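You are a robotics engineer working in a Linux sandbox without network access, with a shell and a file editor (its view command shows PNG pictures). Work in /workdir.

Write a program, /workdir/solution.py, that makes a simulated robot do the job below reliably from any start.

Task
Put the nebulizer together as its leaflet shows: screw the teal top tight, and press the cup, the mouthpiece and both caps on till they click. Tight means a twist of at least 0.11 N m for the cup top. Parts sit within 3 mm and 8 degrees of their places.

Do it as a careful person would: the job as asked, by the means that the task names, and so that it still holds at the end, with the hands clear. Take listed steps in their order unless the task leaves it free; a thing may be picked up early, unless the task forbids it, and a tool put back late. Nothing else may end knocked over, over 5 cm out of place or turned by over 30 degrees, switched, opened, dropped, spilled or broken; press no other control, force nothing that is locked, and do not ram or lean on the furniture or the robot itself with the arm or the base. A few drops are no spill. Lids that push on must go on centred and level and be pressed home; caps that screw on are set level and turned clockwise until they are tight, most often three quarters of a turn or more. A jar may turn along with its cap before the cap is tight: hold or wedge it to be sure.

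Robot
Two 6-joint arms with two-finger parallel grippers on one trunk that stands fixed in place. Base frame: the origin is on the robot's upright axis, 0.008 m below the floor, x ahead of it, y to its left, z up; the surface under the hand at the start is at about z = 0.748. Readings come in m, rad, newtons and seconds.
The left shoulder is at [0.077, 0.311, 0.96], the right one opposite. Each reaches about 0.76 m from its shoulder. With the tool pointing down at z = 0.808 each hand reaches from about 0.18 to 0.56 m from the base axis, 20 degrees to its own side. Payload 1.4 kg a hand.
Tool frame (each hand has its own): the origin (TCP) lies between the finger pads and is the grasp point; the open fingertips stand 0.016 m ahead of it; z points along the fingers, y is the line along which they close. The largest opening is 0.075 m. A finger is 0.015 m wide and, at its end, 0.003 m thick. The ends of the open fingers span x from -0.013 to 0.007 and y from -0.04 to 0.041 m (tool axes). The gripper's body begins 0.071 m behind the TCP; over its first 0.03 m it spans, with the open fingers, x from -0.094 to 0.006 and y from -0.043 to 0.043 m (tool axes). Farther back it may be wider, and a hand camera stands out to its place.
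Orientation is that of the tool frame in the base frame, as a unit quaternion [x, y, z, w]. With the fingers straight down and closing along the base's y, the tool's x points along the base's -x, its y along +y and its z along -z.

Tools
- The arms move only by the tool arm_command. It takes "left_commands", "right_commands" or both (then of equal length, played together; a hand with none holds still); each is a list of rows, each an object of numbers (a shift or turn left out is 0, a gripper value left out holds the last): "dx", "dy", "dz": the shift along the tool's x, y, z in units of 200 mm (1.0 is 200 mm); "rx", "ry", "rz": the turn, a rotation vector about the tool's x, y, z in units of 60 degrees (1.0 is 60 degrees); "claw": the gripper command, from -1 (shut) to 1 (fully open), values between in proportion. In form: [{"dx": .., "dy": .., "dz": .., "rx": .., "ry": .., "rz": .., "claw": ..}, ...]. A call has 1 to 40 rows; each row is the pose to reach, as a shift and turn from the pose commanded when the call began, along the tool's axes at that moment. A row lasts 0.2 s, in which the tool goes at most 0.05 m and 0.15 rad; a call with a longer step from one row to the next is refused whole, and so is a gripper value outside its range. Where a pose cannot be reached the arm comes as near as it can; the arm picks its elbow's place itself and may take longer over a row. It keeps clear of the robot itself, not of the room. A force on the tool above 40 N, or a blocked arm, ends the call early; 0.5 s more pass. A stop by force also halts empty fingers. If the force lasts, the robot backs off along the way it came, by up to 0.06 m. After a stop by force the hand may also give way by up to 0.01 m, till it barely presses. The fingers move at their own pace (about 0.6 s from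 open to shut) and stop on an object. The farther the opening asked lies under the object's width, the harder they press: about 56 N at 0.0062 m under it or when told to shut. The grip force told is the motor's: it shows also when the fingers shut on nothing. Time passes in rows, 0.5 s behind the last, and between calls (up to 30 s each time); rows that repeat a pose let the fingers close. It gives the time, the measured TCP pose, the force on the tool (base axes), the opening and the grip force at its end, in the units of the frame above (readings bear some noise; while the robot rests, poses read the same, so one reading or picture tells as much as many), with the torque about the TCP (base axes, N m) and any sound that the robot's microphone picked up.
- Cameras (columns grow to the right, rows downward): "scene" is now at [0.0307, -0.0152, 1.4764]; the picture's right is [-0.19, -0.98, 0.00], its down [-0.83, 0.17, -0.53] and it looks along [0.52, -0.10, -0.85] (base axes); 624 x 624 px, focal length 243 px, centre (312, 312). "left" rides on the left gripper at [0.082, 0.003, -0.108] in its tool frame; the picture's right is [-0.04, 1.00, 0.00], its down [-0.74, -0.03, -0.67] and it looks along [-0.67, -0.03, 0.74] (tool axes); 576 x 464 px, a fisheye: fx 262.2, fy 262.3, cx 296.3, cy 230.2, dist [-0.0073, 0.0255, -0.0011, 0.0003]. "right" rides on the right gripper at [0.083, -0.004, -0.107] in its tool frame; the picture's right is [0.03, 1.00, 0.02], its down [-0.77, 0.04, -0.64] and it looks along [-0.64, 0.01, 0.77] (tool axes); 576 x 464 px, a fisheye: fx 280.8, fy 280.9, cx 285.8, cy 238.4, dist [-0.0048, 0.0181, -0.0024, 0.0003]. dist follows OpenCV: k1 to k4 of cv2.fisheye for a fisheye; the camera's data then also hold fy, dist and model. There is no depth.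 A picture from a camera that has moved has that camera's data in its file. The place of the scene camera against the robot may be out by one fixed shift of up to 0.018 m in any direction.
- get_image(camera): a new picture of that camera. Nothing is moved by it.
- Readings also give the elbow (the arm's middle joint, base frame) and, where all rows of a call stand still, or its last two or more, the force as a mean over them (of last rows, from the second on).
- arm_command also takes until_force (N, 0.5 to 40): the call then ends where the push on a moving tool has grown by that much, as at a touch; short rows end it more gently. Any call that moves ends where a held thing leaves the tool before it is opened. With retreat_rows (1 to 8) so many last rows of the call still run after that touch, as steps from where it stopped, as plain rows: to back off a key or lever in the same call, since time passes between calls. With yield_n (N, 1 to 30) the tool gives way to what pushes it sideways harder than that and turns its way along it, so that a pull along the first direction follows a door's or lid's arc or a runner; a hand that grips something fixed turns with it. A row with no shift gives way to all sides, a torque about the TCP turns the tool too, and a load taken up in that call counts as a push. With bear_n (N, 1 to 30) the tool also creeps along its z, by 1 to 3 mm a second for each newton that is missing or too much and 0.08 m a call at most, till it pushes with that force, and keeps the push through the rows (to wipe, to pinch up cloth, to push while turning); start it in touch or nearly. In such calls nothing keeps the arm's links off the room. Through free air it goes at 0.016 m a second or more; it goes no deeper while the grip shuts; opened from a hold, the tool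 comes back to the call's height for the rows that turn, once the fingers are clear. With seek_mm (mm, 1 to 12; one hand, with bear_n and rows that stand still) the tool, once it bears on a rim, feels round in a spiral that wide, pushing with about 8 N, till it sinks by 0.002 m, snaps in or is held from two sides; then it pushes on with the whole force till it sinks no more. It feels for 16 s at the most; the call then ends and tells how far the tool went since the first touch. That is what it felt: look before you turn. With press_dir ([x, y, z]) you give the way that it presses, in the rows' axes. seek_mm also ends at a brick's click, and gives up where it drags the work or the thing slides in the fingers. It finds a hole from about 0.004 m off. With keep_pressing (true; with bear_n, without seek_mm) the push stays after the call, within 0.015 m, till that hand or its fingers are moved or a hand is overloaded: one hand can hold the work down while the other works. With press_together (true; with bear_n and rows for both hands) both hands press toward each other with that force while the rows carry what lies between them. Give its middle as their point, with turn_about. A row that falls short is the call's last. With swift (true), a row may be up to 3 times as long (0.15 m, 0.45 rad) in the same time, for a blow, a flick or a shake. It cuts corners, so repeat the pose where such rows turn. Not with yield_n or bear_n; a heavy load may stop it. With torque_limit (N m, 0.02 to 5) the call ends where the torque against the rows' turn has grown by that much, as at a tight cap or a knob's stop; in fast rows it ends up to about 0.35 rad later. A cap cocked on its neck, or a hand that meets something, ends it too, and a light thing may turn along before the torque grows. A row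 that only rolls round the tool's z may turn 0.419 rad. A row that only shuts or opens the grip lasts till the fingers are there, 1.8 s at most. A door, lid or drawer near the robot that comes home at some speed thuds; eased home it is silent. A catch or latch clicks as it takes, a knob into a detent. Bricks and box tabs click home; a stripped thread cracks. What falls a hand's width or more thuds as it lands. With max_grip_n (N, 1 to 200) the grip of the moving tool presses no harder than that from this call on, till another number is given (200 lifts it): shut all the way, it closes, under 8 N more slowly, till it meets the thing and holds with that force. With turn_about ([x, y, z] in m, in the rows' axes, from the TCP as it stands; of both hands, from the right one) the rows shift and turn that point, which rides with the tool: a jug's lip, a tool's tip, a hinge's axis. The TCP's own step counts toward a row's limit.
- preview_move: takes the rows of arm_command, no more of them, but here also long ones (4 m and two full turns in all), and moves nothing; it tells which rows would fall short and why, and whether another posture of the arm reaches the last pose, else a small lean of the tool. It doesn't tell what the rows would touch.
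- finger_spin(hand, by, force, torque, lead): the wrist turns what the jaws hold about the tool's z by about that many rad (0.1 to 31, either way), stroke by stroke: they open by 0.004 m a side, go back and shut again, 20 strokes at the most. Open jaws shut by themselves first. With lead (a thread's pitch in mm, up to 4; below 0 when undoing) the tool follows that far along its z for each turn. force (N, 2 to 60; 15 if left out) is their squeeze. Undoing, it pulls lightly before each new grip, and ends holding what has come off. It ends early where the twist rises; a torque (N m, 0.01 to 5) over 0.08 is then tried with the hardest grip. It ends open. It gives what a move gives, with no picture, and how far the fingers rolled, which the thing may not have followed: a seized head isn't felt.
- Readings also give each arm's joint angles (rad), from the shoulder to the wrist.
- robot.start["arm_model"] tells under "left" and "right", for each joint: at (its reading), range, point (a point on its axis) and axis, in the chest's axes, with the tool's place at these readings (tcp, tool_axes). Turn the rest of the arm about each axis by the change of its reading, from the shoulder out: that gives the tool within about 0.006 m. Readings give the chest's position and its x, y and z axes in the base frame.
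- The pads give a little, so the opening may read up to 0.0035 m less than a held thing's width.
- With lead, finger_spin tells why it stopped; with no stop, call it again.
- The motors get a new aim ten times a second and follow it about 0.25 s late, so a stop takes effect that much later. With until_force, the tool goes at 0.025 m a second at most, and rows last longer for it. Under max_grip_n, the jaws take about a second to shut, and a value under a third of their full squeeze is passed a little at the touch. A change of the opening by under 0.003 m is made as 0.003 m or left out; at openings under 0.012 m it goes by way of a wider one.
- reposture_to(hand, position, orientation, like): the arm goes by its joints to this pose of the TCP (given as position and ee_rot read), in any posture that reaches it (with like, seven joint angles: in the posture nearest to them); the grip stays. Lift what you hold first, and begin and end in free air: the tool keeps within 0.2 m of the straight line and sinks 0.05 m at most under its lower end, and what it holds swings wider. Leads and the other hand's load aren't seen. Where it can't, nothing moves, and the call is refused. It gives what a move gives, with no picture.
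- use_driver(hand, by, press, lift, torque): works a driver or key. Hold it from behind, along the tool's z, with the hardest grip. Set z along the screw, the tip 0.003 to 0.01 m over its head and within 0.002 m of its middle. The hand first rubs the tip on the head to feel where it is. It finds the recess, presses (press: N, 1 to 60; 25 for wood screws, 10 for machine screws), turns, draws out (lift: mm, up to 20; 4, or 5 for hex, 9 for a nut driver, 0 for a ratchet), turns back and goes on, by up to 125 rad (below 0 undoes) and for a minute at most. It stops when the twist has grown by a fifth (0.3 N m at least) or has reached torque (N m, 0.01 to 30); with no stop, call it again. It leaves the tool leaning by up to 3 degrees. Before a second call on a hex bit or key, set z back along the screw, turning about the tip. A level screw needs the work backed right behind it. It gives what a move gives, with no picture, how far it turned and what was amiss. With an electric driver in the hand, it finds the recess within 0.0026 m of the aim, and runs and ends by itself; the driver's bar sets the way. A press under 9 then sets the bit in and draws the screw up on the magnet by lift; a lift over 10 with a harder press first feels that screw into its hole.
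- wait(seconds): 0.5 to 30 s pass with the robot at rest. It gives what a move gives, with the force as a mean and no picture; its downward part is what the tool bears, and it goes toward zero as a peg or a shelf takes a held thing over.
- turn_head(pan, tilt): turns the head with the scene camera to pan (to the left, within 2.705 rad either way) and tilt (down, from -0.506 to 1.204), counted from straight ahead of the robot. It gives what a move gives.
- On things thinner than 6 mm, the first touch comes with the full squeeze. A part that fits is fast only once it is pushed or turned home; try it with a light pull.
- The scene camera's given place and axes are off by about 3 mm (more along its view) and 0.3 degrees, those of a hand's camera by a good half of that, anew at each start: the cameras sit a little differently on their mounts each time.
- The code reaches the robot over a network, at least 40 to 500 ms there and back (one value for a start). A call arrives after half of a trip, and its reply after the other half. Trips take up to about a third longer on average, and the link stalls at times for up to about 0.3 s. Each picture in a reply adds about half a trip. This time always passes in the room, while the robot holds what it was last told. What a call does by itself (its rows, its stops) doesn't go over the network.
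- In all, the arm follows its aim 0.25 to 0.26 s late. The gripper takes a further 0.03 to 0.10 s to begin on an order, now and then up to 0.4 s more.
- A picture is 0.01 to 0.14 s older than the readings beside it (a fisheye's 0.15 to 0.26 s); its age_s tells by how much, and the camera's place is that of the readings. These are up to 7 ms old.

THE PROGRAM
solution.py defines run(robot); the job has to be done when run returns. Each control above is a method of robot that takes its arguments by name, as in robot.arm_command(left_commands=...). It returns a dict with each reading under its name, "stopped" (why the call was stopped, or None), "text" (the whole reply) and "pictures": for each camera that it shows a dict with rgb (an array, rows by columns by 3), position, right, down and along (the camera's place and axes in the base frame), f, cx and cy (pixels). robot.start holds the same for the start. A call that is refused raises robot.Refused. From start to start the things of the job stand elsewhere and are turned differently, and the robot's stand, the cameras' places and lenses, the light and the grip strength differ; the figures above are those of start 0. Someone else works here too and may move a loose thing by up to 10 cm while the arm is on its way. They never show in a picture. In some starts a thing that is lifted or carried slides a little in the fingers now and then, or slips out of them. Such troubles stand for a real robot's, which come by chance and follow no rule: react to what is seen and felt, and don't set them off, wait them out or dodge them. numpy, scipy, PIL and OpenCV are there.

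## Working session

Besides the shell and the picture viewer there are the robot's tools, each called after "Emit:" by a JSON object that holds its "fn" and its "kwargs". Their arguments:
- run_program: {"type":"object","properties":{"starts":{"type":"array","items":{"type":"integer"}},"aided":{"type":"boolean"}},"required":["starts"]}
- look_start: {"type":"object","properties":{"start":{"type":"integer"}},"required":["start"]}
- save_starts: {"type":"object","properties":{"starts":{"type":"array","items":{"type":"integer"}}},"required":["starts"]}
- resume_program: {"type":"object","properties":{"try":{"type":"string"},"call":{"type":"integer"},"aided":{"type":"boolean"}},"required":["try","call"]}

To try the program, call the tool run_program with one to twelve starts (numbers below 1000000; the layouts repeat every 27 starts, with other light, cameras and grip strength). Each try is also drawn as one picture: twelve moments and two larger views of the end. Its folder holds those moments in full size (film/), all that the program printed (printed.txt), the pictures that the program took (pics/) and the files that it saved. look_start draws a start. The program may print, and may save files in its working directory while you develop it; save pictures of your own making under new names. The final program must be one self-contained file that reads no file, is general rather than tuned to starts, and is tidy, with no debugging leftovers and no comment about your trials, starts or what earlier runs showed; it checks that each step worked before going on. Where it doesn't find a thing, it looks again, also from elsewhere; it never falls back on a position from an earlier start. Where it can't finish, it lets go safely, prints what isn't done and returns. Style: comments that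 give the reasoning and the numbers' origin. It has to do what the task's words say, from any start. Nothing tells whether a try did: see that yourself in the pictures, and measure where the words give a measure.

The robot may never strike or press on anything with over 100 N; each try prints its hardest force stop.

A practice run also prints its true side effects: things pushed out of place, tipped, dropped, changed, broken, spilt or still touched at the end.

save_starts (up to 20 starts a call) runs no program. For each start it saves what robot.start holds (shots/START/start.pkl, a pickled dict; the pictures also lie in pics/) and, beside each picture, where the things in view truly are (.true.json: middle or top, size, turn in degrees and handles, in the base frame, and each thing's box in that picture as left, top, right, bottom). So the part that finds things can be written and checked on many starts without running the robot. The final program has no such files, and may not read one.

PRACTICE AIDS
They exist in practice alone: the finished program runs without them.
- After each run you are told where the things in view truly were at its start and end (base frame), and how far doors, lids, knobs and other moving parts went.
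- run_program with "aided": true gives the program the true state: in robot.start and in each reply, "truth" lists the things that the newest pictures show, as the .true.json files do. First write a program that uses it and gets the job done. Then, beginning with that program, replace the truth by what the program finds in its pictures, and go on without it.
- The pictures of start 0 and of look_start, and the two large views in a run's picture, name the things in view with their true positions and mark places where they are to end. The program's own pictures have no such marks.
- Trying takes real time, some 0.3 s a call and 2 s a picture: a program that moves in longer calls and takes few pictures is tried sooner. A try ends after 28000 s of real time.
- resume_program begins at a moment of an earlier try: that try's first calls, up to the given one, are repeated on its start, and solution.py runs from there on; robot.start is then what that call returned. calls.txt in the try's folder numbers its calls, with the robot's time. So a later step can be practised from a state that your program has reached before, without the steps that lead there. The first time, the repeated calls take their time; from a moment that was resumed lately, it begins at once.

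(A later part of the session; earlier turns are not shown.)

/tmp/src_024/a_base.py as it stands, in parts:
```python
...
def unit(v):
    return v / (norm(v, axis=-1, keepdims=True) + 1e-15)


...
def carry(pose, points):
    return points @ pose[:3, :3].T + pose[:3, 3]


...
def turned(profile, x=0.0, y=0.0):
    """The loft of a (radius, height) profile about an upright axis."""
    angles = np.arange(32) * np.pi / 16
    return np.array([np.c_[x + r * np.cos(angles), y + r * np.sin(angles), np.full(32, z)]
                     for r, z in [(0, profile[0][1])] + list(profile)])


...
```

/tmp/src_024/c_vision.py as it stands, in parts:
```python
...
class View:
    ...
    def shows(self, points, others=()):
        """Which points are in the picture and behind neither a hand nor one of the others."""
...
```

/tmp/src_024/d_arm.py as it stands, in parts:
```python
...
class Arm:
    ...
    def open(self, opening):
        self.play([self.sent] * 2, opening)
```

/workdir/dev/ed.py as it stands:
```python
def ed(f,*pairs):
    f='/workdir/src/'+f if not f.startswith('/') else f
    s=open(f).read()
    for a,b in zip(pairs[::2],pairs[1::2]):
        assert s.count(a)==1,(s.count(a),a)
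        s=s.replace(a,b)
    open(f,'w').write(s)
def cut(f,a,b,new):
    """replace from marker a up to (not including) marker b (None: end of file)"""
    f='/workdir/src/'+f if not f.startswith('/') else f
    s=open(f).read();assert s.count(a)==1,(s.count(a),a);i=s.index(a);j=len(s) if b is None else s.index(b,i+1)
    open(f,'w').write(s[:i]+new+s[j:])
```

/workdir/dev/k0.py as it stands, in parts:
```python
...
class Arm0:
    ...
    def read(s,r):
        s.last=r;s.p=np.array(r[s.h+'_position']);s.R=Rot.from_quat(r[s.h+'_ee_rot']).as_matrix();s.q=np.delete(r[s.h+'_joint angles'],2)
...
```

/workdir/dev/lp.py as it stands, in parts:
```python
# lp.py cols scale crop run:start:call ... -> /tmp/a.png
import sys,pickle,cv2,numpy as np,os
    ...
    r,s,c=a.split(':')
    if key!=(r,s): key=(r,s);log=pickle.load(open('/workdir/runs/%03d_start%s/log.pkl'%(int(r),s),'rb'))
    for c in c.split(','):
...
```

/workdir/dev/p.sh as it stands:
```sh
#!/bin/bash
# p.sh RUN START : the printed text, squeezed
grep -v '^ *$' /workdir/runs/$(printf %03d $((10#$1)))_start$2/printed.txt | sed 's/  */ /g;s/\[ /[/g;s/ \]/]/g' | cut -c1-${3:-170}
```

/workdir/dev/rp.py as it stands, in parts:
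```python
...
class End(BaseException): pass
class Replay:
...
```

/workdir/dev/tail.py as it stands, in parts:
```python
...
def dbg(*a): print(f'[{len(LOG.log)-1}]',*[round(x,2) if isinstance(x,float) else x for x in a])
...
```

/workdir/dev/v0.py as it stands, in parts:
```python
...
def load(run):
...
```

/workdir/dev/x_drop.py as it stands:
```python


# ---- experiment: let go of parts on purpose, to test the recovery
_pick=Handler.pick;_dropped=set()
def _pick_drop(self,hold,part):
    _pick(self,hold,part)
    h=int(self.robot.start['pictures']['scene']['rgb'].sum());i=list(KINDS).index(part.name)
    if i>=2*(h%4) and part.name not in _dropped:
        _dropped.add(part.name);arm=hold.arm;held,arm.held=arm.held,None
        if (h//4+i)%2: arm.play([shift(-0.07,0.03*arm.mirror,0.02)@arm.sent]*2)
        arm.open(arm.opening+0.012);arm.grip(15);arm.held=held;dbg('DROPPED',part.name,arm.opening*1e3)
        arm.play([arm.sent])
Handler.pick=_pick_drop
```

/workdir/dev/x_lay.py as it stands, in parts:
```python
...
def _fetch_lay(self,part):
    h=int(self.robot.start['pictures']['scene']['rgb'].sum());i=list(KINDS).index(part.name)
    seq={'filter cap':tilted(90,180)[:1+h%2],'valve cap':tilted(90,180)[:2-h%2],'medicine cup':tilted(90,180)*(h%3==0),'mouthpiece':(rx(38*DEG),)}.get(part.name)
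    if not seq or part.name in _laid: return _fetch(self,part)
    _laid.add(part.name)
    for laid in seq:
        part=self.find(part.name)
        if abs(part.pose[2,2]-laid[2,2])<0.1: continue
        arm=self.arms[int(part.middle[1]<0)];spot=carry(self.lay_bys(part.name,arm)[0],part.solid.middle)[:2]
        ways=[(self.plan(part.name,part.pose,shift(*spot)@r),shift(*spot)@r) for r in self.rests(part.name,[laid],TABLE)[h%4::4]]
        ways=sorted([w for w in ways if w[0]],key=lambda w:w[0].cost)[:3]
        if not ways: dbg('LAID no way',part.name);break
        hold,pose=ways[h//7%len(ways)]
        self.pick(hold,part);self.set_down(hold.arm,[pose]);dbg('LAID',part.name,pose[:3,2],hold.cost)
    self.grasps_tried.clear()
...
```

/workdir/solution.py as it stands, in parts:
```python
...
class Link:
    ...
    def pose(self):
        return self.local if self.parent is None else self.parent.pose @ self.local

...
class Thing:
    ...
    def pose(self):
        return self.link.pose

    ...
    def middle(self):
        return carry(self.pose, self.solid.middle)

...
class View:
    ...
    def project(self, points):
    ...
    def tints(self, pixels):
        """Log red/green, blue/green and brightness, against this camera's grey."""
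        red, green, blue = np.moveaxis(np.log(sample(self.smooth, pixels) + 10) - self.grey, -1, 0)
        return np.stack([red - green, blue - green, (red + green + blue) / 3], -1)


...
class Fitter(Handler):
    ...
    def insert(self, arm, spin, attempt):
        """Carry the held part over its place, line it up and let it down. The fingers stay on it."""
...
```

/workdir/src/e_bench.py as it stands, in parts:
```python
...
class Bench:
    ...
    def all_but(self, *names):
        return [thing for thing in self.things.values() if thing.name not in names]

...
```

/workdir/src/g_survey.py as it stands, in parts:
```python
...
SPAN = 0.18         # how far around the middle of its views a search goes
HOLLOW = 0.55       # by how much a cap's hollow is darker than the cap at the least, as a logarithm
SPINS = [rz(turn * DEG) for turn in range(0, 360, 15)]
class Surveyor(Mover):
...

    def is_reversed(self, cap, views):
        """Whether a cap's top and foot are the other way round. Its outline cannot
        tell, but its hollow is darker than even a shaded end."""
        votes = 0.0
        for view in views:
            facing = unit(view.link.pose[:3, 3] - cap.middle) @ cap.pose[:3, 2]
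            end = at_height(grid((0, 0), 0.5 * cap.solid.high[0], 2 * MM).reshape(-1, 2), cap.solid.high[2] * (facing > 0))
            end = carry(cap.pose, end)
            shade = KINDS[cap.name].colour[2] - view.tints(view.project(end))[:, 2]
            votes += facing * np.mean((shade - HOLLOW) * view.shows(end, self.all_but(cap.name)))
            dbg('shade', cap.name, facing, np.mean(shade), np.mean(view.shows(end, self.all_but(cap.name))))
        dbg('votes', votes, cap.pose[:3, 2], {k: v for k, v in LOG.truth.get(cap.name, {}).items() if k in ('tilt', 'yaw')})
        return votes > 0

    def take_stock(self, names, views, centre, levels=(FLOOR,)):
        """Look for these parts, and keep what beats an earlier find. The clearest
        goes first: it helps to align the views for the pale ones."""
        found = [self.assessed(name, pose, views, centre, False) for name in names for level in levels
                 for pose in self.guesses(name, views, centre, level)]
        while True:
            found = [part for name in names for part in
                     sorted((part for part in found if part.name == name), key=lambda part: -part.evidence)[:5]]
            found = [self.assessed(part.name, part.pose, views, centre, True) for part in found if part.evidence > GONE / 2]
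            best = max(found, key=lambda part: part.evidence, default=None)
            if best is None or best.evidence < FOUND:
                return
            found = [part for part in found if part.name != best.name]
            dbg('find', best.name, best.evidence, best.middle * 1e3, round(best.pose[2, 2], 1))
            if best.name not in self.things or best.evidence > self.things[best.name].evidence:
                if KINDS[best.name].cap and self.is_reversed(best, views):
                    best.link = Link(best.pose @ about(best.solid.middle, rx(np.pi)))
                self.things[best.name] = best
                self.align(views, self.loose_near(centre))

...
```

```bash
cd /workdir; for s in 140 146 149 152 155 161; do echo "=== $s"; dev/p.sh 25 $s 120 | grep -E 'shade|votes|LAID|^[a-z ]*:|Not done|assembled|detour' | awk '/shade/{s=s" "$(NF-2)":"$(NF-1)($NF<0.9?"("$NF")":"");next}{print $0 s;s=""}' | head -34; done
```

```text
=== 140
[22] votes -3.0 [0.03 -0.02 1.] {'yaw': 5.0, 'tilt': 0} 0.94:-0.3314857 0.92:-0.25530314 0.88:-0.29097182 0.82:-0.2857003
[39] votes -1.8 [-0. -0.01 1.] {'yaw': 167.0, 'tilt': 0} 0.69:-0.07879156 0.82:-0.02696217 0.74:-0.05822021 0.71:-0.07727991
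[152] LAID filter cap [-0.87 0.5 0.] 4.8
[159] votes -0.23 [0.86 -0.5 0.04] {'yaw': -120.0, 'tilt': 90} -0.29:0.65408236 -0.51:0.756508 -0.46:0.75614184
[159] LAID no way filter cap
filter cap: the filter cap has not gone into its place
filter cap: the filter cap has not gone into its place
filter cap: the filter cap has not gone into its place
[380] votes -0.25 [1. 0.01 0.03] {'yaw': -89.0, 'tilt': 90} -0.55:0.80410844 -0.45:0.84334666 -0.13:0.39386052
filter cap: the filter cap has not gone into its place
filter cap: the filter cap has not gone into its place
filter cap: the filter cap has not gone into its place
Not done: filter cap, saline vial, medicine cup, mist baffle, cup top, mouthpiece, valve cap
=== 146
[22] votes -2.77 [0.02 -0.01 1.] {'yaw': -63.0, 'tilt': 0} 0.82:-0.25989655 0.88:-0.2828532 0.86:-0.27131066 0.83:-0.24421692
[39] votes -2.32 [0.03 0.01 1.] {'yaw': -176.0, 'tilt': 0} 0.79:-0.3377537 0.84:0.0059076124 0.76:-0.4588843 0.72:-0.00017739802
[144] LAID filter cap [0.34 0.94 0.] 4.82
[151] votes -0.22 [0.32 0.95 -0.01] {'yaw': -19.0, 'tilt': 90} 0.48:0.39655793 0.18:0.1721035 -0.21:0.92976683
[151] LAID no way filter cap
[565] LAID mouthpiece [0.31 0.53 0.79] 3.98
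[731] LAID valve cap [-0.34 0.94 0.] 8.53
[738] votes 0.26 [0.33 -0.94 -0.03] {'yaw': 20.0, 'tilt': 90} -0.25:0.47873193 0.14:0.4868133 0.45:1.1033555
The nebulizer is assembled.
=== 149
[22] votes -2.51 [0.02 -0.02 1.] {'yaw': 4.0, 'tilt': 0} 0.82:-0.16258292 0.91:-0.17202641 0.85:-0.22049944 0.79:-0.23627189
[39] votes -1.74 [-0.01 -0. 1.] {'yaw': -155.0, 'tilt': 0} 0.76:-0.020909203 0.84:-0.0014720669 0.77:-0.033228535 0.73:0.004276194
[142] LAID filter cap [0.34 0.94 0.] 5.45
[149] votes -0.07 [0.32 0.95 -0.01] {'yaw': 161.0, 'tilt': 90} 0.51:0.49122545 0.22:0.35248458 -0.17:0.544848
[149] LAID no way filter cap
[573] LAID mouthpiece [-0.11 -0.61 0.79] 4.01
[696] LAID no way valve cap
The nebulizer is assembled.
=== 152
[22] votes -2.57 [0.01 -0.02 1.] {'yaw': 65.0, 'tilt': 0} 0.76:-0.19504653 0.92:-0.21627569 0.87:-0.21843278 0.8:-0.23194678
[39] votes -1.74 [0.01 0.01 1.] {'yaw': 155.0, 'tilt': 0} 0.73:-0.023047782 0.78:-0.03227206 0.73:-0.056833457 0.72:-0.040387727
[137] LAID filter cap [0.64 0.77 0.] 5.02
[144] votes 0.38 [-0.62 -0.78 -0.02] {'yaw': 142.0, 'tilt': 90} -0.38:0.27134207 -0.0:0.03354677 0.37:1.2887746
[144] LAID no way filter cap
[329] LAID medicine cup [0.64 0.77 0.] 4.27
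[336] LAID no way medicine cup
[632] LAID mouthpiece [-0.31 -0.53 0.79] 3.49
[805] LAID valve cap [-0.98 0.17 0.] 12.04
[812] votes 0.4 [-0.98 0.18 0.01] {'yaw': -99.0, 'tilt': 90} 0.17:0.55228484 0.48:0.9182195 0.57:0.94465303
valve cap: the valve cap has not gone into its place
valve cap: the valve cap has not gone into its place
valve cap: the valve cap has not gone into its place
[1015] votes -0.39 [1. 0.01 0.] {'yaw': -89.0, 'tilt': 90} -0.13:0.39182344 -0.45:0.8567887 -0.57:1.0266961
valve cap: the valve cap has not gone into its place
valve cap: the valve cap has not gone into its place
valve cap: the valve cap has not gone into its place
Not done: valve cap
=== 155
[22] votes -2.7 [0.01 -0. 1.] {'yaw': -126.0, 'tilt': 0} 0.72:-0.31275034 0.85:-0.3379993 0.83:-0.31307155 0.82:-0.17984417
[39] votes -1.9 [0. 0.01 1.] {'yaw': 64.0, 'tilt': 0} 0.75:-0.06366475 0.77:-0.10753869 0.73:-0.10044212 0.72:-0.08760352
[137] LAID filter cap [0.77 0.64 0.] 6.71
[144] votes 0.47 [-0.76 -0.64 -0.] {'yaw': -49.0, 'tilt': 90} -0.26:0.014273237 0.13:0.45203704 0.46:1.3123313
[327] LAID medicine cup [0.77 0.64 0.] 4.65
medicine cup: the medicine cup is no longer where it was
[683] LAID mouthpiece [-0.21 0.58 0.79] 3.99
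[859] LAID valve cap [-0.94 0.34 0.] 13.45
[867] votes 0.42 [-0.93 0.36 0.] {'yaw': -109.0, 'tilt': 90} 0.25:0.6634107 0.51:0.8826825 0.54:0.9518284
[867] LAID no way valve cap
valve cap: the valve cap has not gone into its place
valve cap: the valve cap has not gone into its place
valve cap: the valve cap has not gone into its place
[1076] votes -0.47 [1. -0. -0.] {'yaw': -89.0, 'tilt': 90} -0.14:0.45187908 -0.46:0.9850725 -0.57:1.0371258
valve cap: the valve cap has not gone into its place
valve cap: the valve cap has not gone into its place
valve cap: the valve cap has not gone into its place
Not done: valve cap
=== 161
[22] votes -2.66 [0.02 -0.03 1.] {'yaw': -67.0, 'tilt': 0} 0.76:-0.25459564 0.9:-0.25636718 0.83:-0.26535887 0.78:-0.27920887
[39] votes -1.89 [0.01 0. 1.] {'yaw': -154.0, 'tilt': 0} 0.81:-0.0366653 0.85:-0.056199614 0.77:-0.07867479 0.72:-0.027896402
[149] LAID filter cap [0.64 0.77 0.] 5.29
[156] votes -0.4 [0.63 0.77 0.01] {'yaw': -40.0, 'tilt': 90} 0.31:0.2208633 -0.07:0.2958912 -0.42:1.3080208
[156] LAID no way filter cap
[597] LAID mouthpiece [-0.58 0.21 0.79] 3.9
valve cap: the valve cap is no longer where it was
[731] votes -1.82 [0. 0. 1.] {'yaw': -154.0, 'tilt': 0} 0.78:-0.053778872 0.84:-0.01346723 0.77:-0.050390374 0.73:-0.009643491
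The nebulizer is assembled.
```

```bash
cd /workdir; cat > dev/crop.py <<'E'
# crop.py run:start:name:call,call ... -> /tmp/a.png, crops about the true place
import sys,pickle,cv2,numpy as np
ims=[];key=None
for a in sys.argv[1:]:
    r,s,n,cs=a.split(':')
    if key!=(r,s): key=(r,s);log=pickle.load(open('/workdir/runs/%03d_start%s/log.pkl'%(int(r),s),'rb'))
    for c in cs.split(','):
        rep=log[int(c)][2];(_,p),=rep['pictures'].items();t=[t for t in rep['truth'] if t['name'].startswith(n)]
        if not t: continue
        b=t[0].get('box') or t[0].get('boxes') or t[0]
        if isinstance(b,dict): b=[v for k,v in b.items() if 'box' in k or k in('left','right')][0]
        if isinstance(b,dict): b=list(b.values())[0]
        x,y=(b[0]+b[2])/2,(b[1]+b[3])/2;k=-4
        im=cv2.warpAffine(p['rgb'][...,::-1].copy(),np.array([[k,0,120-k*x],[0,k,120-k*y]],float),(240,240),flags=cv2.INTER_CUBIC)
        cv2.putText(im,f'{s}:{c}',(3,14),0,.5,(0,0,255),1);ims.append(im)
cols=6;out=np.zeros((240*-(-len(ims)//cols),240*cols,3),np.uint8)
for k,i in enumerate(ims): out[k//cols*240:k//cols*240+240,k%cols*240:k%cols*240+240]=i
cv2.imwrite('/tmp/a.png',out)
E
python - <<'E'
import pickle
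log=pickle.load(open('/workdir/runs/025_start140/log.pkl','rb'))
print([t for t in log[159][2]['truth'] if t['name']=='filter cap'])
E
python dev/crop.py 25:140:filter:155,157,159 25:146:filter:147,149,151 25:146:valve:734,736,738 25:149:filter:145,147,149 25:152:filter:140,142,144 25:152:valve:808,810,812 25:155:filter:140,142,144 25:155:valve:863,865,867
```

```text
[{'name': 'filter cap', 'centre': [0.345, 0.039, 0.748], 'size': [0.033, 0.033, 0.031], 'yaw': -120.0, 'tilt': 90, 'foot_top_z': [0.73, 0.767]}]Traceback (most recent call last):
  File "/workdir/dev/crop.py", line 11, in <module>
    if isinstance(b,dict): b=[v for k,v in b.items() if 'box' in k or k in('left','right')][0]
                             ~~~~~~~~~~~~~~~~~~~~~~~~~~~~~~~~~~~~~~~~~~~~~~~~~~~~~~~~~~~~~~^^^
IndexError: list index out of range
```

```bash
cd /workdir; rm dev/crop.py; cat > dev/t13.py <<'E'
# replay a run and keep the rectified end faces of caps at each is_reversed
import sys;sys.path.insert(0,'/workdir/dev')
from rp import *
import types
for run in sys.argv[1:]:
    M=types.ModuleType('sol');sys.modules['sol']=M;G=M.__dict__
    exec(compile(open(f'/workdir/runs/{run}/solution.py').read(),'s','exec'),G)
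    G['LOG']=G['_Log'](Replay(run));G['draw']=lambda *a,**k:None;np=G['np'];cv2=G['cv2'];out=[];old=G['Surveyor'].is_reversed
    def hook(s,cap,views):
        row=[]
        for v in views:
            f=G['unit'](v.link.pose[:3,3]-cap.middle)@cap.pose[:3,2];R=cap.solid.high[0]
            pts=G['carry'](cap.pose,G['at_height'](G['grid']((0,0),1.3*R,R/20),cap.solid.high[2]*(f>0)))
            x,y=v.project(cap.middle[None])[0];k=-4
            row.append((f,v.tints(v.project(pts))[...,2],cv2.warpAffine(v.rgb[...,::-1].copy(),np.array([[k,0,120-k*x],[0,k,120-k*y]],float),(240,240),flags=cv2.INTER_CUBIC)))
        out.append((run[9:],G['LOG'].r.i,cap.name,cap.pose[:3,2].copy(),row));pickle.dump(out,open(f'/tmp/caps_{run}.pkl','wb'))
        if cap.name=='valve cap' and G['LOG'].r.i>500 or (run.endswith('140') and len(out)>3) or (run[-3:] in('149','161') and len(out)>2): raise End()
        return old(s,cap,views)
    G['Surveyor'].is_reversed=hook
    try:
        with contextlib.redirect_stdout(io.StringIO()): G['_run'](G['LOG'])
    except End: pass
    print(run,len(out),flush=True)
E
(python dev/t13.py 025_start140 025_start146 025_start149 025_start161 & python dev/t13.py 025_start152 025_start155; wait)
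python - <<'E'
import pickle,glob,cv2,numpy as np
ims=[]
for f in sorted(glob.glob('/tmp/caps_025*.pkl')):
    for s,c,n,d,row in pickle.load(open(f,'rb')):
        if abs(d[2])<0.5:
            for fa,t,im in row: cv2.putText(im,f'{s}:{c} {fa:.2f}',(3,14),0,.5,(0,0,255),1);ims.append(im)
cols=6;out=np.zeros((240*-(-len(ims)//cols),240*cols,3),np.uint8)
for k,i in enumerate(ims): out[k//cols*240:k//cols*240+240,k%cols*240:k%cols*240+240]=i
cv2.imwrite('/tmp/a.png',out)
E
```

```text
025_start140 4
Still running in the background as job /tmp/bash_jobs.1000/423abe12d2b8 (pid 14370).
```

```bash
cat /tmp/bash_jobs.1000/423abe12d2b8/stdout /tmp/bash_jobs.1000/423abe12d2b8/stderr; top -bn1 | head -12; env | grep -i thread
```

```text
025_start140 4
025_start146 4
025_start152 4
025_start149 3
025_start161 3
top - 20:07:58 up 10:48,  0 users,  load average: 1.22, 1.68, 1.52
Tasks: 84 total, 2 running, 82 sleep, 0 d-sleep, 0 stopped, 0 zombie
%Cpu(s): 52.4 us,  0.0 sy,  0.0 ni, 45.2 id,  2.4 wa,  0.0 hi,  0.0 si,  0.0 st 
MiB Mem :   3984.7 total,   3067.7 free,    907.5 used,    266.9 buff/cache     
MiB Swap:      0.0 total,      0.0 free,      0.0 used.   3077.2 avail Mem 

  PID USER      PR  NI    VIRT    RES    SHR S  %CPU  %MEM     TIME+ COMMAND
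14376 agent     20   0 1045728 590804  51576 R  99.1  14.5  19:40.20 python3.13
    1 root      10 -10   66664  14412  10036 S   0.0   0.4   3:09.81 process_a+
    2 root      20   0       0      0      0 S   0.0   0.0   0:00.00 kthreadd
    3 root      20   0       0      0      0 S   0.0   0.0   0:00.00 pool_work+
    4 root       0 -20       0      0      0 I   0.0   0.0   0:00.00 kworker/R+
```

View /tmp/a.png

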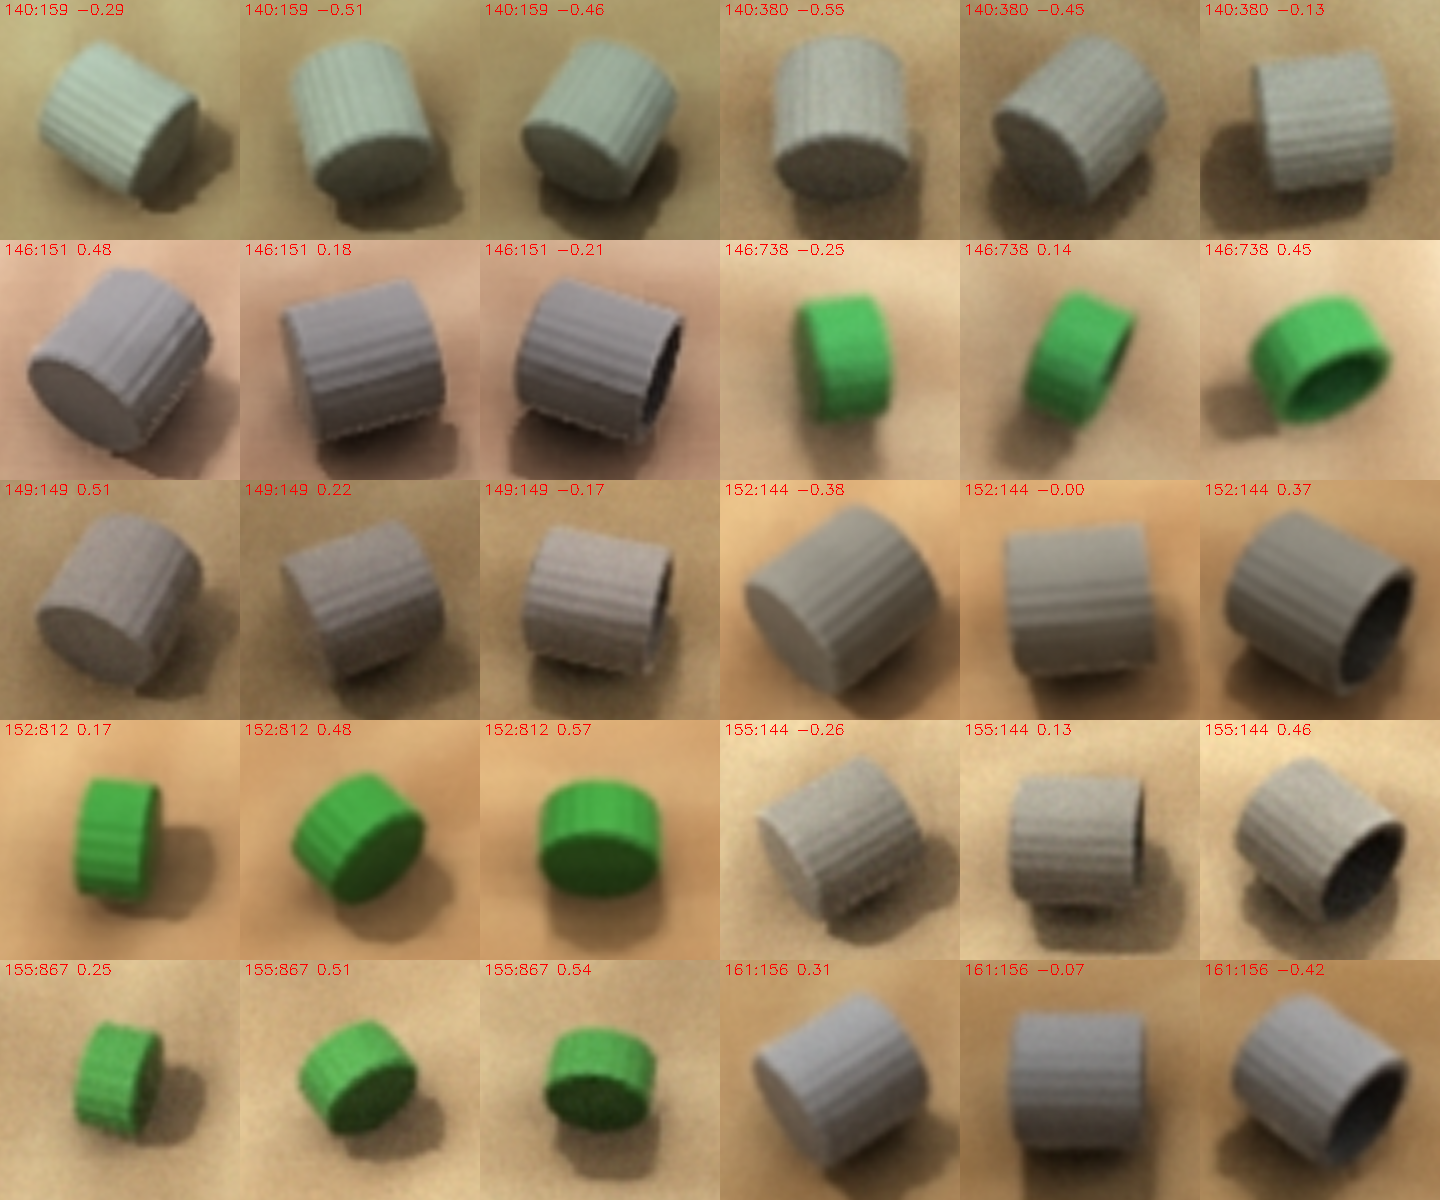

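```bash
cd /workdir; python - <<'E'
import pickle,glob,cv2,numpy as np
for f in sorted(glob.glob('/tmp/caps_025*.pkl')):
    for s,c,n,d,row in pickle.load(open(f,'rb')):
        if abs(d[2])<0.5:
            for fa,t,im in row:
                if abs(fa)<0.3: continue
                N=len(t);y,x=np.indices(t.shape)-(N-1)/2;r=np.hypot(x,y)/20
                ring=lambda a,b:t[(r>=a)&(r<b)]
                print(s,c,n[:5],'%.2f'%fa,'mid %.2f'%ring(0,.5).mean(),'lowq rim-mid %.2f'%(np.percentile(ring(.8,.92),20)-ring(0,.5).mean()),'min %.2f'%(np.percentile(ring(.85,.95),5)-np.percentile(ring(0,.75),20)),'std %.2f'%ring(0,.5).std())
E
```

```text
140 159 filte -0.51 mid -1.21 lowq rim-mid -0.15 min -0.18 std 0.07
140 159 filte -0.46 mid -1.21 lowq rim-mid -0.21 min -0.17 std 0.08
140 380 filte -0.55 mid -1.25 lowq rim-mid -0.10 min -0.08 std 0.05
140 380 filte -0.45 mid -1.30 lowq rim-mid -0.13 min -0.10 std 0.06
146 151 filte 0.48 mid -0.84 lowq rim-mid -0.08 min -0.08 std 0.04
146 738 valve 0.45 mid -1.65 lowq rim-mid 0.48 min 0.57 std 0.10
149 149 filte 0.51 mid -0.94 lowq rim-mid -0.11 min -0.08 std 0.03
152 144 filte -0.38 mid -0.72 lowq rim-mid -0.04 min -0.09 std 0.04
152 144 filte 0.37 mid -1.74 lowq rim-mid 0.42 min 0.50 std 0.15
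152 812 valve 0.48 mid -1.47 lowq rim-mid 0.06 min 0.09 std 0.04
152 812 valve 0.57 mid -1.49 lowq rim-mid 0.03 min 0.09 std 0.05
155 144 filte 0.46 mid -1.76 lowq rim-mid 0.49 min 0.59 std 0.13
155 867 valve 0.51 mid -1.43 lowq rim-mid 0.12 min 0.17 std 0.05
155 867 valve 0.54 mid -1.50 lowq rim-mid 0.02 min 0.08 std 0.05
161 156 filte 0.31 mid -0.67 lowq rim-mid -0.12 min -0.16 std 0.04
161 156 filte -0.42 mid -1.79 lowq rim-mid 0.58 min 0.66 std 0.16
```

```bash
cd /workdir; cat > /tmp/e.py <<'E'
import sys;sys.path.insert(0,'/workdir/dev')
from ed import *
cut('g_survey.py','    def is_reversed(','    def take_stock(','''    def is_reversed(self, cap, views):
        """Whether a cap's top and foot are the other way round, which its outline cannot tell.
        The top is evenly shaded; the foot is a light rim about a dark hollow."""
        votes = 0.0
        for view in views:
            facing = unit(view.link.pose[:3, 3] - cap.middle) @ cap.pose[:3, 2]
            rings = np.outer((0.35, 0.86), (cap.solid.high[0], 0)) + (0, cap.solid.high[2] * (facing > 0))
            end = carry(cap.pose, turned(rings)[1:])
            if abs(facing) > 0.25 and view.shows(np.vstack(end), self.all_but(cap.name)).mean() > 0.9:
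                inner, rim = view.tints(view.project(end))[..., 2]
                votes += facing * (np.percentile(rim, 20) - inner.mean() - HOLLOW)
                dbg('shade', cap.name, facing, float(np.percentile(rim, 20) - inner.mean()), 1)
        dbg('votes', votes, cap.pose[:3, 2], {k: v for k, v in LOG.truth.get(cap.name, {}).items() if k in ('tilt', 'yaw')})
        return votes > 0

''')
ed('g_survey.py','''HOLLOW = 0.55       # by how much a cap's hollow is darker than the cap at the least, as a logarithm''','''HOLLOW = 0.27       # log brightness of a cap's rim over its middle: under 0.15 if closed, over 0.4 if open''')
E
python /tmp/e.py; dev/mk.sh x_drop.py
```

```text
2218 solution.py
```

Emit:
{"fn": "run_program", "kwargs": {"starts": [158,165,168,177,140,152,155,161], "aided": true}}

```text
start 158: the program ran to its end; ended at 1529 s after 726 calls; force stops 0; side effects: none; picture: runs/026_start158/film.png
truly, at the start (base frame, m): nebulizer compressor middle [0.554, -0.083, 0.787], turned -75.0 degrees; air filter middle [0.498, 0.109, 0.762], turned -79.0 degrees; saline vial middle [0.525, 0.222, 0.775], turned -155.0 degrees; mist baffle middle [0.54, 0.142, 0.773], turned -159.0 degrees; filter cap middle [0.497, 0.189, 0.766], turned -71.0 degrees; medicine cup middle [0.488, -0.27, 0.779], turned -82.0 degrees; cup top middle [0.584, -0.422, 0.767], turned -126.0 degrees; mouthpiece middle [0.572, -0.324, 0.775], turned -172.0 degrees; valve cap middle [0.575, -0.255, 0.757], turned 94.0 degrees; nebulizer cup tray middle [0.53, -0.309, 0.756], turned -82.0 degrees; nebulizer filter tray middle [0.527, 0.16, 0.754], turned -79.0 degrees
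truly, at the end (base frame, m): nebulizer compressor middle [0.554, -0.083, 0.787], turned -75.0 degrees; saline vial middle [0.511, -0.034, 0.835], turned -173.0 degrees; mist baffle middle [0.576, -0.13, 0.861], turned 170.0 degrees; filter cap middle [0.565, -0.019, 0.826], turned -102.0 degrees; medicine cup middle [0.576, -0.13, 0.843], turned -70.0 degrees; cup top middle [0.576, -0.13, 0.884], turned 153.0 degrees; mouthpiece middle [0.555, -0.135, 0.918], turned -75.0 degrees; valve cap middle [0.522, -0.274, 0.757], turned -85.0 degrees; nebulizer cup tray middle [0.524, -0.306, 0.756], turned -82.0 degrees; nebulizer filter tray middle [0.527, 0.16, 0.754], turned -79.0 degrees

start 165: the program ran to its end; ended at 1745 s after 994 calls; force stops 0; side effects: none; picture: runs/026_start165/film.png
truly, at the start (base frame, m): nebulizer compressor middle [0.596, -0.12, 0.776], turned -113.0 degrees; air filter middle [0.548, 0.088, 0.752], turned -92.0 degrees; saline vial middle [0.625, 0.172, 0.764], turned -174.0 degrees; mist baffle middle [0.637, 0.134, 0.762], turned 45.0 degrees; filter cap middle [0.55, 0.163, 0.755], turned 62.0 degrees; medicine cup middle [0.488, -0.294, 0.768], turned -145.0 degrees; cup top middle [0.478, -0.379, 0.76], turned -42.0 degrees; mouthpiece middle [0.56, -0.361, 0.764], turned 178.0 degrees; valve cap middle [0.559, -0.273, 0.747], turned 112.0 degrees; nebulizer cup tray middle [0.521, -0.339, 0.745], turned -92.0 degrees
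truly, at the end (base frame, m): nebulizer compressor middle [0.596, -0.12, 0.776], turned -113.0 degrees; saline vial middle [0.591, -0.055, 0.823], turned 156.0 degrees; mist baffle middle [0.584, -0.169, 0.848], turned 25.0 degrees; filter cap middle [0.643, -0.077, 0.814], turned 39.0 degrees; medicine cup middle [0.584, -0.169, 0.831], turned -128.0 degrees; cup top middle [0.584, -0.169, 0.871], turned -6.0 degrees; mouthpiece middle [0.563, -0.162, 0.903], turned -108.0 degrees; valve cap middle [0.584, -0.169, 0.929], turned 113.0 degrees; nebulizer cup tray middle [0.521, -0.35, 0.745], turned -86.0 degrees

start 168: the program ran to its end; ended at 1655 s after 988 calls; force stops 0; side effects: none; picture: runs/026_start168/film.png
truly, at the start (base frame, m): nebulizer compressor middle [0.528, 0.075, 0.776], turned -87.0 degrees; air filter middle [0.388, 0.26, 0.754], turned -30.0 degrees; saline vial middle [0.462, 0.388, 0.765], turned -152.0 degrees; mist baffle middle [0.473, 0.27, 0.763], turned -76.0 degrees; filter cap middle [0.386, 0.367, 0.757], turned -14.0 degrees; medicine cup middle [0.506, -0.092, 0.769], turned -95.0 degrees; cup top middle [0.565, -0.271, 0.758], turned -179.0 degrees; mouthpiece middle [0.57, -0.157, 0.765], turned 175.0 degrees; valve cap middle [0.567, -0.092, 0.749], turned -163.0 degrees; nebulizer filter tray middle [0.431, 0.316, 0.746], turned -81.0 degrees
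truly, at the end (base frame, m): nebulizer compressor middle [0.528, 0.075, 0.776], turned -87.0 degrees; saline vial middle [0.499, 0.127, 0.82], turned -176.0 degrees; mist baffle middle [0.538, 0.029, 0.843], turned -92.0 degrees; filter cap middle [0.551, 0.129, 0.811], turned -117.0 degrees; medicine cup middle [0.538, 0.029, 0.827], turned -79.0 degrees; cup top middle [0.538, 0.029, 0.864], turned -146.0 degrees; mouthpiece middle [0.518, 0.028, 0.894], turned -86.0 degrees; valve cap middle [0.539, 0.029, 0.918], turned -174.0 degrees; nebulizer filter tray middle [0.431, 0.316, 0.746], turned -80.0 degrees; nebulizer cup tray middle [0.529, -0.137, 0.748], turned -93.0 degrees; grey wash basket middle [0.627, 0.619, 0.796], turned -75.0 degrees

start 177: the program ran to its end; ended at 1783 s after 1021 calls; force stops 0; side effects: none; picture: runs/026_start177/film.png
truly, at the start (base frame, m): nebulizer compressor middle [0.548, 0.054, 0.785], turned -68.0 degrees; air filter middle [0.451, 0.233, 0.761], turned 168.0 degrees; saline vial middle [0.508, 0.346, 0.774], turned -2.0 degrees; mist baffle middle [0.499, 0.25, 0.772], turned -55.0 degrees; filter cap middle [0.534, 0.286, 0.764], turned 103.0 degrees; medicine cup middle [0.503, -0.143, 0.778], turned -139.0 degrees; cup top middle [0.531, -0.331, 0.765], turned -40.0 degrees; mouthpiece middle [0.581, -0.201, 0.773], turned -176.0 degrees; valve cap middle [0.558, -0.138, 0.756], turned 130.0 degrees; nebulizer filter tray middle [0.478, 0.289, 0.753], turned -100.0 degrees; nebulizer cup tray middle [0.541, -0.184, 0.755], turned -86.0 degrees
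truly, at the end (base frame, m): nebulizer compressor middle [0.548, 0.054, 0.785], turned -68.0 degrees; saline vial middle [0.501, 0.097, 0.832], turned -26.0 degrees; mist baffle middle [0.574, 0.012, 0.857], turned -61.0 degrees; filter cap middle [0.551, 0.117, 0.823], turned 155.0 degrees; medicine cup middle [0.574, 0.011, 0.839], turned -134.0 degrees; cup top middle [0.574, 0.011, 0.88], turned 50.0 degrees; mouthpiece middle [0.554, 0.004, 0.912], turned -70.0 degrees; valve cap middle [0.574, 0.012, 0.937], turned -179.0 degrees; nebulizer filter tray middle [0.478, 0.289, 0.753], turned -100.0 degrees; nebulizer cup tray middle [0.542, -0.183, 0.755], turned -88.0 degrees

start 140: the simulator could not run this start; take another

start 152: the program ran to its end; ended at 786 s after 296 calls; force stops 0; side effects: none; picture: runs/026_start152/film.png
truly, at the start (base frame, m): nebulizer compressor middle [0.508, -0.014, 0.786], turned -99.0 degrees; air filter middle [0.501, 0.184, 0.761], turned -88.0 degrees; saline vial middle [0.509, 0.329, 0.77], turned 86.0 degrees; mist baffle middle [0.579, 0.231, 0.772], turned 150.0 degrees; filter cap middle [0.499, 0.291, 0.764], turned 65.0 degrees; medicine cup middle [0.422, -0.149, 0.777], turned -51.0 degrees; cup top middle [0.44, -0.345, 0.765], turned -24.0 degrees; mouthpiece middle [0.5, -0.25, 0.774], turned 169.0 degrees; valve cap middle [0.509, -0.179, 0.756], turned 155.0 degrees; nebulizer cup tray middle [0.464, -0.222, 0.754], turned -101.0 degrees; nebulizer filter tray middle [0.538, 0.231, 0.752], turned -88.0 degrees
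truly, at the end (base frame, m): nebulizer compressor middle [0.508, -0.014, 0.786], turned -99.0 degrees; saline vial middle [0.47, 0.327, 0.75], turned 93.0 degrees; mist baffle middle [0.579, 0.231, 0.772], turned 150.0 degrees; filter cap middle [0.545, 0.041, 0.825], turned 11.0 degrees; medicine cup middle [0.422, -0.149, 0.777], turned -51.0 degrees; cup top middle [0.44, -0.345, 0.765], turned -24.0 degrees; mouthpiece middle [0.5, -0.25, 0.774], turned 169.0 degrees; valve cap middle [0.509, -0.179, 0.756], turned 155.0 degrees; nebulizer cup tray middle [0.464, -0.222, 0.754], turned -101.0 degrees; nebulizer filter tray middle [0.538, 0.231, 0.752], turned -88.0 degrees

start 155: the program ran to its end; ended at 1799 s after 971 calls; force stops 0; side effects: none; picture: runs/026_start155/film.png
truly, at the start (base frame, m): nebulizer compressor middle [0.54, 0.021, 0.769], turned -107.0 degrees; air filter middle [0.551, 0.237, 0.747], turned 70.0 degrees; saline vial middle [0.615, 0.342, 0.758], turned -150.0 degrees; mist baffle middle [0.606, 0.259, 0.756], turned -132.0 degrees; filter cap middle [0.561, 0.305, 0.75], turned -126.0 degrees; medicine cup middle [0.451, -0.122, 0.762], turned -104.0 degrees; cup top middle [0.425, -0.294, 0.751], turned 63.0 degrees; mouthpiece middle [0.502, -0.195, 0.758], turned 166.0 degrees; valve cap middle [0.514, -0.115, 0.742], turned 64.0 degrees; nebulizer cup tray middle [0.472, -0.168, 0.741], turned -104.0 degrees
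truly, at the end (base frame, m): nebulizer compressor middle [0.54, 0.02, 0.769], turned -107.0 degrees; saline vial middle [0.531, 0.078, 0.811], turned 17.0 degrees; mist baffle middle [0.534, -0.024, 0.834], turned -166.0 degrees; filter cap middle [0.579, 0.063, 0.803], turned 172.0 degrees; medicine cup middle [0.535, -0.024, 0.818], turned 0.0 degrees; cup top middle [0.535, -0.024, 0.854], turned -80.0 degrees; mouthpiece middle [0.516, -0.018, 0.883], turned -109.0 degrees; valve cap middle [0.535, -0.024, 0.906], turned 15.0 degrees; nebulizer cup tray middle [0.468, -0.169, 0.741], turned -103.0 degrees; nebulizer filter tray middle [0.576, 0.286, 0.739], turned -104.0 degrees; folded blue pajama top middle [0.671, -0.495, 0.762], turned -103.0 degrees; folded blue pajama top middle [0.682, -0.493, 0.741], turned -106.0 degrees

start 161: the program ran to its end; ended at 453 s after 249 calls; force stops 0; side effects: neb vial is still touched; picture: runs/026_start161/film.png
truly, at the start (base frame, m): nebulizer compressor middle [0.512, -0.145, 0.786], turned -96.0 degrees; air filter middle [0.48, 0.059, 0.762], turned -101.0 degrees; saline vial middle [0.506, 0.083, 0.774], turned -20.0 degrees; mist baffle middle [0.535, 0.031, 0.772], turned -19.0 degrees; filter cap middle [0.522, 0.159, 0.765], turned -67.0 degrees; medicine cup middle [0.424, -0.342, 0.769], turned 146.0 degrees; cup top middle [0.39, -0.48, 0.766], turned 176.0 degrees; mouthpiece middle [0.485, -0.373, 0.774], turned 178.0 degrees; valve cap middle [0.474, -0.291, 0.756], turned -154.0 degrees; nebulizer cup tray middle [0.447, -0.351, 0.755], turned -92.0 degrees
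truly, at the end (base frame, m): nebulizer compressor middle [0.512, -0.145, 0.786], turned -96.0 degrees; saline vial middle [0.28, 0.414, 0.966], turned -89.0 degrees; mist baffle middle [0.534, 0.031, 0.772], turned -19.0 degrees; filter cap middle [0.545, -0.091, 0.823], turned -91.0 degrees; medicine cup middle [0.424, -0.342, 0.769], turned 146.0 degrees; cup top middle [0.39, -0.48, 0.766], turned 176.0 degrees; mouthpiece middle [0.485, -0.373, 0.774], turned 178.0 degrees; valve cap middle [0.474, -0.291, 0.756], turned -154.0 degrees; nebulizer cup tray middle [0.447, -0.351, 0.755], turned -92.0 degrees; nebulizer leaflet middle [0.731, -0.21, 0.877], turned -98.0 degrees; nebulizer filter tray middle [0.523, 0.094, 0.753], turned -101.0 degrees
```

```bash
cd /workdir; for s in 158 152 161 168 165; do echo "=== $s"; dev/p.sh 26 $s 130 | grep -E 'votes|DROPPED|^[A-Za-z ]*:|assembled|detour|==|TROUBLE' | grep -v 'TROUBLE _pick_drop' | grep -v 'has slipped' | tail -26; done; ls runs | grep 026
```

```text
=== 158
[681] == valve cap None
[681] detour inf
valve cap: the valve cap cannot be taken as it seems to lie
[681] TROUBLE advance
[692] votes 0.81 [-0.05 -0. 1.] {'yaw': -85.0, 'tilt': 180}
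[692] == valve cap None
[692] detour inf
valve cap: the valve cap cannot be taken as it seems to lie
[692] TROUBLE advance
[703] votes 0.82 [-0.05 -0. 1.] {'yaw': -85.0, 'tilt': 180}
[703] == valve cap None
[703] detour inf
valve cap: the valve cap cannot be taken as it seems to lie
[703] TROUBLE advance
[714] votes 0.82 [-0.05 -0. 1.] {'yaw': -85.0, 'tilt': 180}
[714] == valve cap None
[714] detour inf
valve cap: the valve cap cannot be taken as it seems to lie
[714] TROUBLE advance
[725] votes 0.8 [-0.04 -0.01 1.] {'yaw': -85.0, 'tilt': 180}
[725] == valve cap None
[725] detour inf
valve cap: the valve cap cannot be taken as it seems to lie
[725] TROUBLE advance
Stopped: the valve cap could not be fitted
Not done: valve cap
=== 152
[235] == saline vial None
[235] detour inf
saline vial: the saline vial cannot be taken as it seems to lie
[235] TROUBLE advance
[247] == saline vial None
[247] detour inf
saline vial: the saline vial cannot be taken as it seems to lie
[247] TROUBLE advance
[259] == saline vial None
[259] detour inf
saline vial: the saline vial cannot be taken as it seems to lie
[259] TROUBLE advance
[271] == saline vial None
[271] detour inf
saline vial: the saline vial cannot be taken as it seems to lie
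[271] TROUBLE advance
[283] == saline vial None
[283] detour inf
saline vial: the saline vial cannot be taken as it seems to lie
[283] TROUBLE advance
[295] == saline vial None
[295] detour inf
saline vial: the saline vial cannot be taken as it seems to lie
[295] TROUBLE advance
Stopped: the saline vial could not be fitted
Not done: saline vial, medicine cup, mist baffle, cup top, mouthpiece, valve cap
=== 161
[39] votes -1.02 [0.01 0. 1.] {'yaw': -154.0, 'tilt': 0}
[39] == air filter ('right', 28, 30, 6.0)
[92] == filter cap ('left', 42, 30, 4.6)
[157] == saline vial ('right', 35, 32, 4.2)
[178] DROPPED saline vial 0.0
[200] == saline vial ('right', -63, 32, 16.5)
[200] detour 14.38
saline vial: the saline vial cannot be put down
[220] TROUBLE fetch
saline vial: the saline vial cannot be put down
[224] TROUBLE bring
saline vial: the saline vial cannot be put down
[228] TROUBLE bring
saline vial: the saline vial cannot be put down
[232] TROUBLE bring
saline vial: the saline vial cannot be put down
[236] TROUBLE bring
saline vial: the saline vial cannot be put down
[240] TROUBLE bring
saline vial: the saline vial cannot be put down
[244] TROUBLE bring
saline vial: the saline vial cannot be put down
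[248] TROUBLE bring
Stopped: the saline vial could not be fitted
Stopped: the saline vial cannot be put down
Not done: saline vial, medicine cup, mist baffle, cup top, mouthpiece, valve cap
=== 168
[150] DROPPED filter cap 0.0
[170] votes 0.05 [0.04 -1. -0.01] {'yaw': 2.0, 'tilt': 90}
[170] == filter cap ('left', 63, 19, 4.7)
[259] == saline vial ('left', 14, 29, 3.5)
[284] DROPPED saline vial 0.0
[304] == saline vial ('left', 14, 29, 3.6)
[355] == medicine cup ('right', 35, 37, 3.3)
[378] DROPPED medicine cup 0.0
[400] votes -1.06 [0.01 0.02 1.] {'yaw': -162.0, 'tilt': 0}
[400] == medicine cup ('left', 28, 37, 3.1)
[458] == mist baffle ('left', 35, 45, 5.2)
[481] DROPPED mist baffle 0.0
[501] == mist baffle ('left', 49, 45, 5.5)
[555] == cup top ('right', 42, 42, 5.1)
[579] DROPPED cup top 0.0
[601] votes -1.04 [0.02 0.02 1.] {'yaw': -162.0, 'tilt': 0}
[601] == cup top ('right', 42, 42, 5.1)
[731] == mouthpiece ('right', 49, 44, 6.2)
[757] DROPPED mouthpiece 0.0
[778] votes -1.03 [0.02 0.01 1.] {'yaw': -163.0, 'tilt': 0}
[778] == mouthpiece ('right', 49, 44, 8.2)
[860] == valve cap ('left', 49, 19, 6.1)
[893] DROPPED valve cap 0.0
[915] votes -1.09 [-0.01 -0. 1.] {'yaw': -162.0, 'tilt': 0}
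[915] == valve cap ('right', 49, 21, 7.8)
The nebulizer is assembled.
=== 165
[203] == saline vial ('left', 49, 35, 4.6)
[259] == medicine cup ('right', 28, 39, 3.0)
[281] DROPPED medicine cup 0.0
[301] votes -1.05 [0. -0.01 1.] {'yaw': 116.0, 'tilt': 0}
[301] == medicine cup ('right', 28, 41, 3.0)
[363] == mist baffle ('left', 63, 49, 6.8)
[389] DROPPED mist baffle 0.0
[411] == mist baffle ('right', 49, 46, 5.1)
[464] == cup top ('right', 28, 43, 4.7)
[483] DROPPED cup top 0.0
[503] votes -1.08 [-0. -0.01 1.] {'yaw': 117.0, 'tilt': 0}
[503] == cup top ('right', 35, 43, 4.8)
[632] == mouthpiece ('right', 35, 37, 4.6)
[655] DROPPED mouthpiece 0.3
[675] votes -1.07 [0. 0. 1.] {'yaw': 116.0, 'tilt': 0}
[675] == mouthpiece ('right', 84, 5, 9.4)
[736] == mouthpiece ('right', 42, 37, 4.1)
mouthpiece: the mouthpiece is no longer where it was
[740] TROUBLE take_hold
[768] == mouthpiece ('right', -63, 10, 6.3)
[820] == mouthpiece ('right', 42, 37, 4.2)
[884] == valve cap ('right', 42, 21, 7.1)
[909] DROPPED valve cap 0.0
[929] votes -1.05 [0. -0. 1.] {'yaw': 115.0, 'tilt': 0}
[929] == valve cap ('right', 35, 19, 6.4)
The nebulizer is assembled.
026_start140
026_start152
026_start155
026_start158
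026_start161
026_start165
026_start168
026_start177
```

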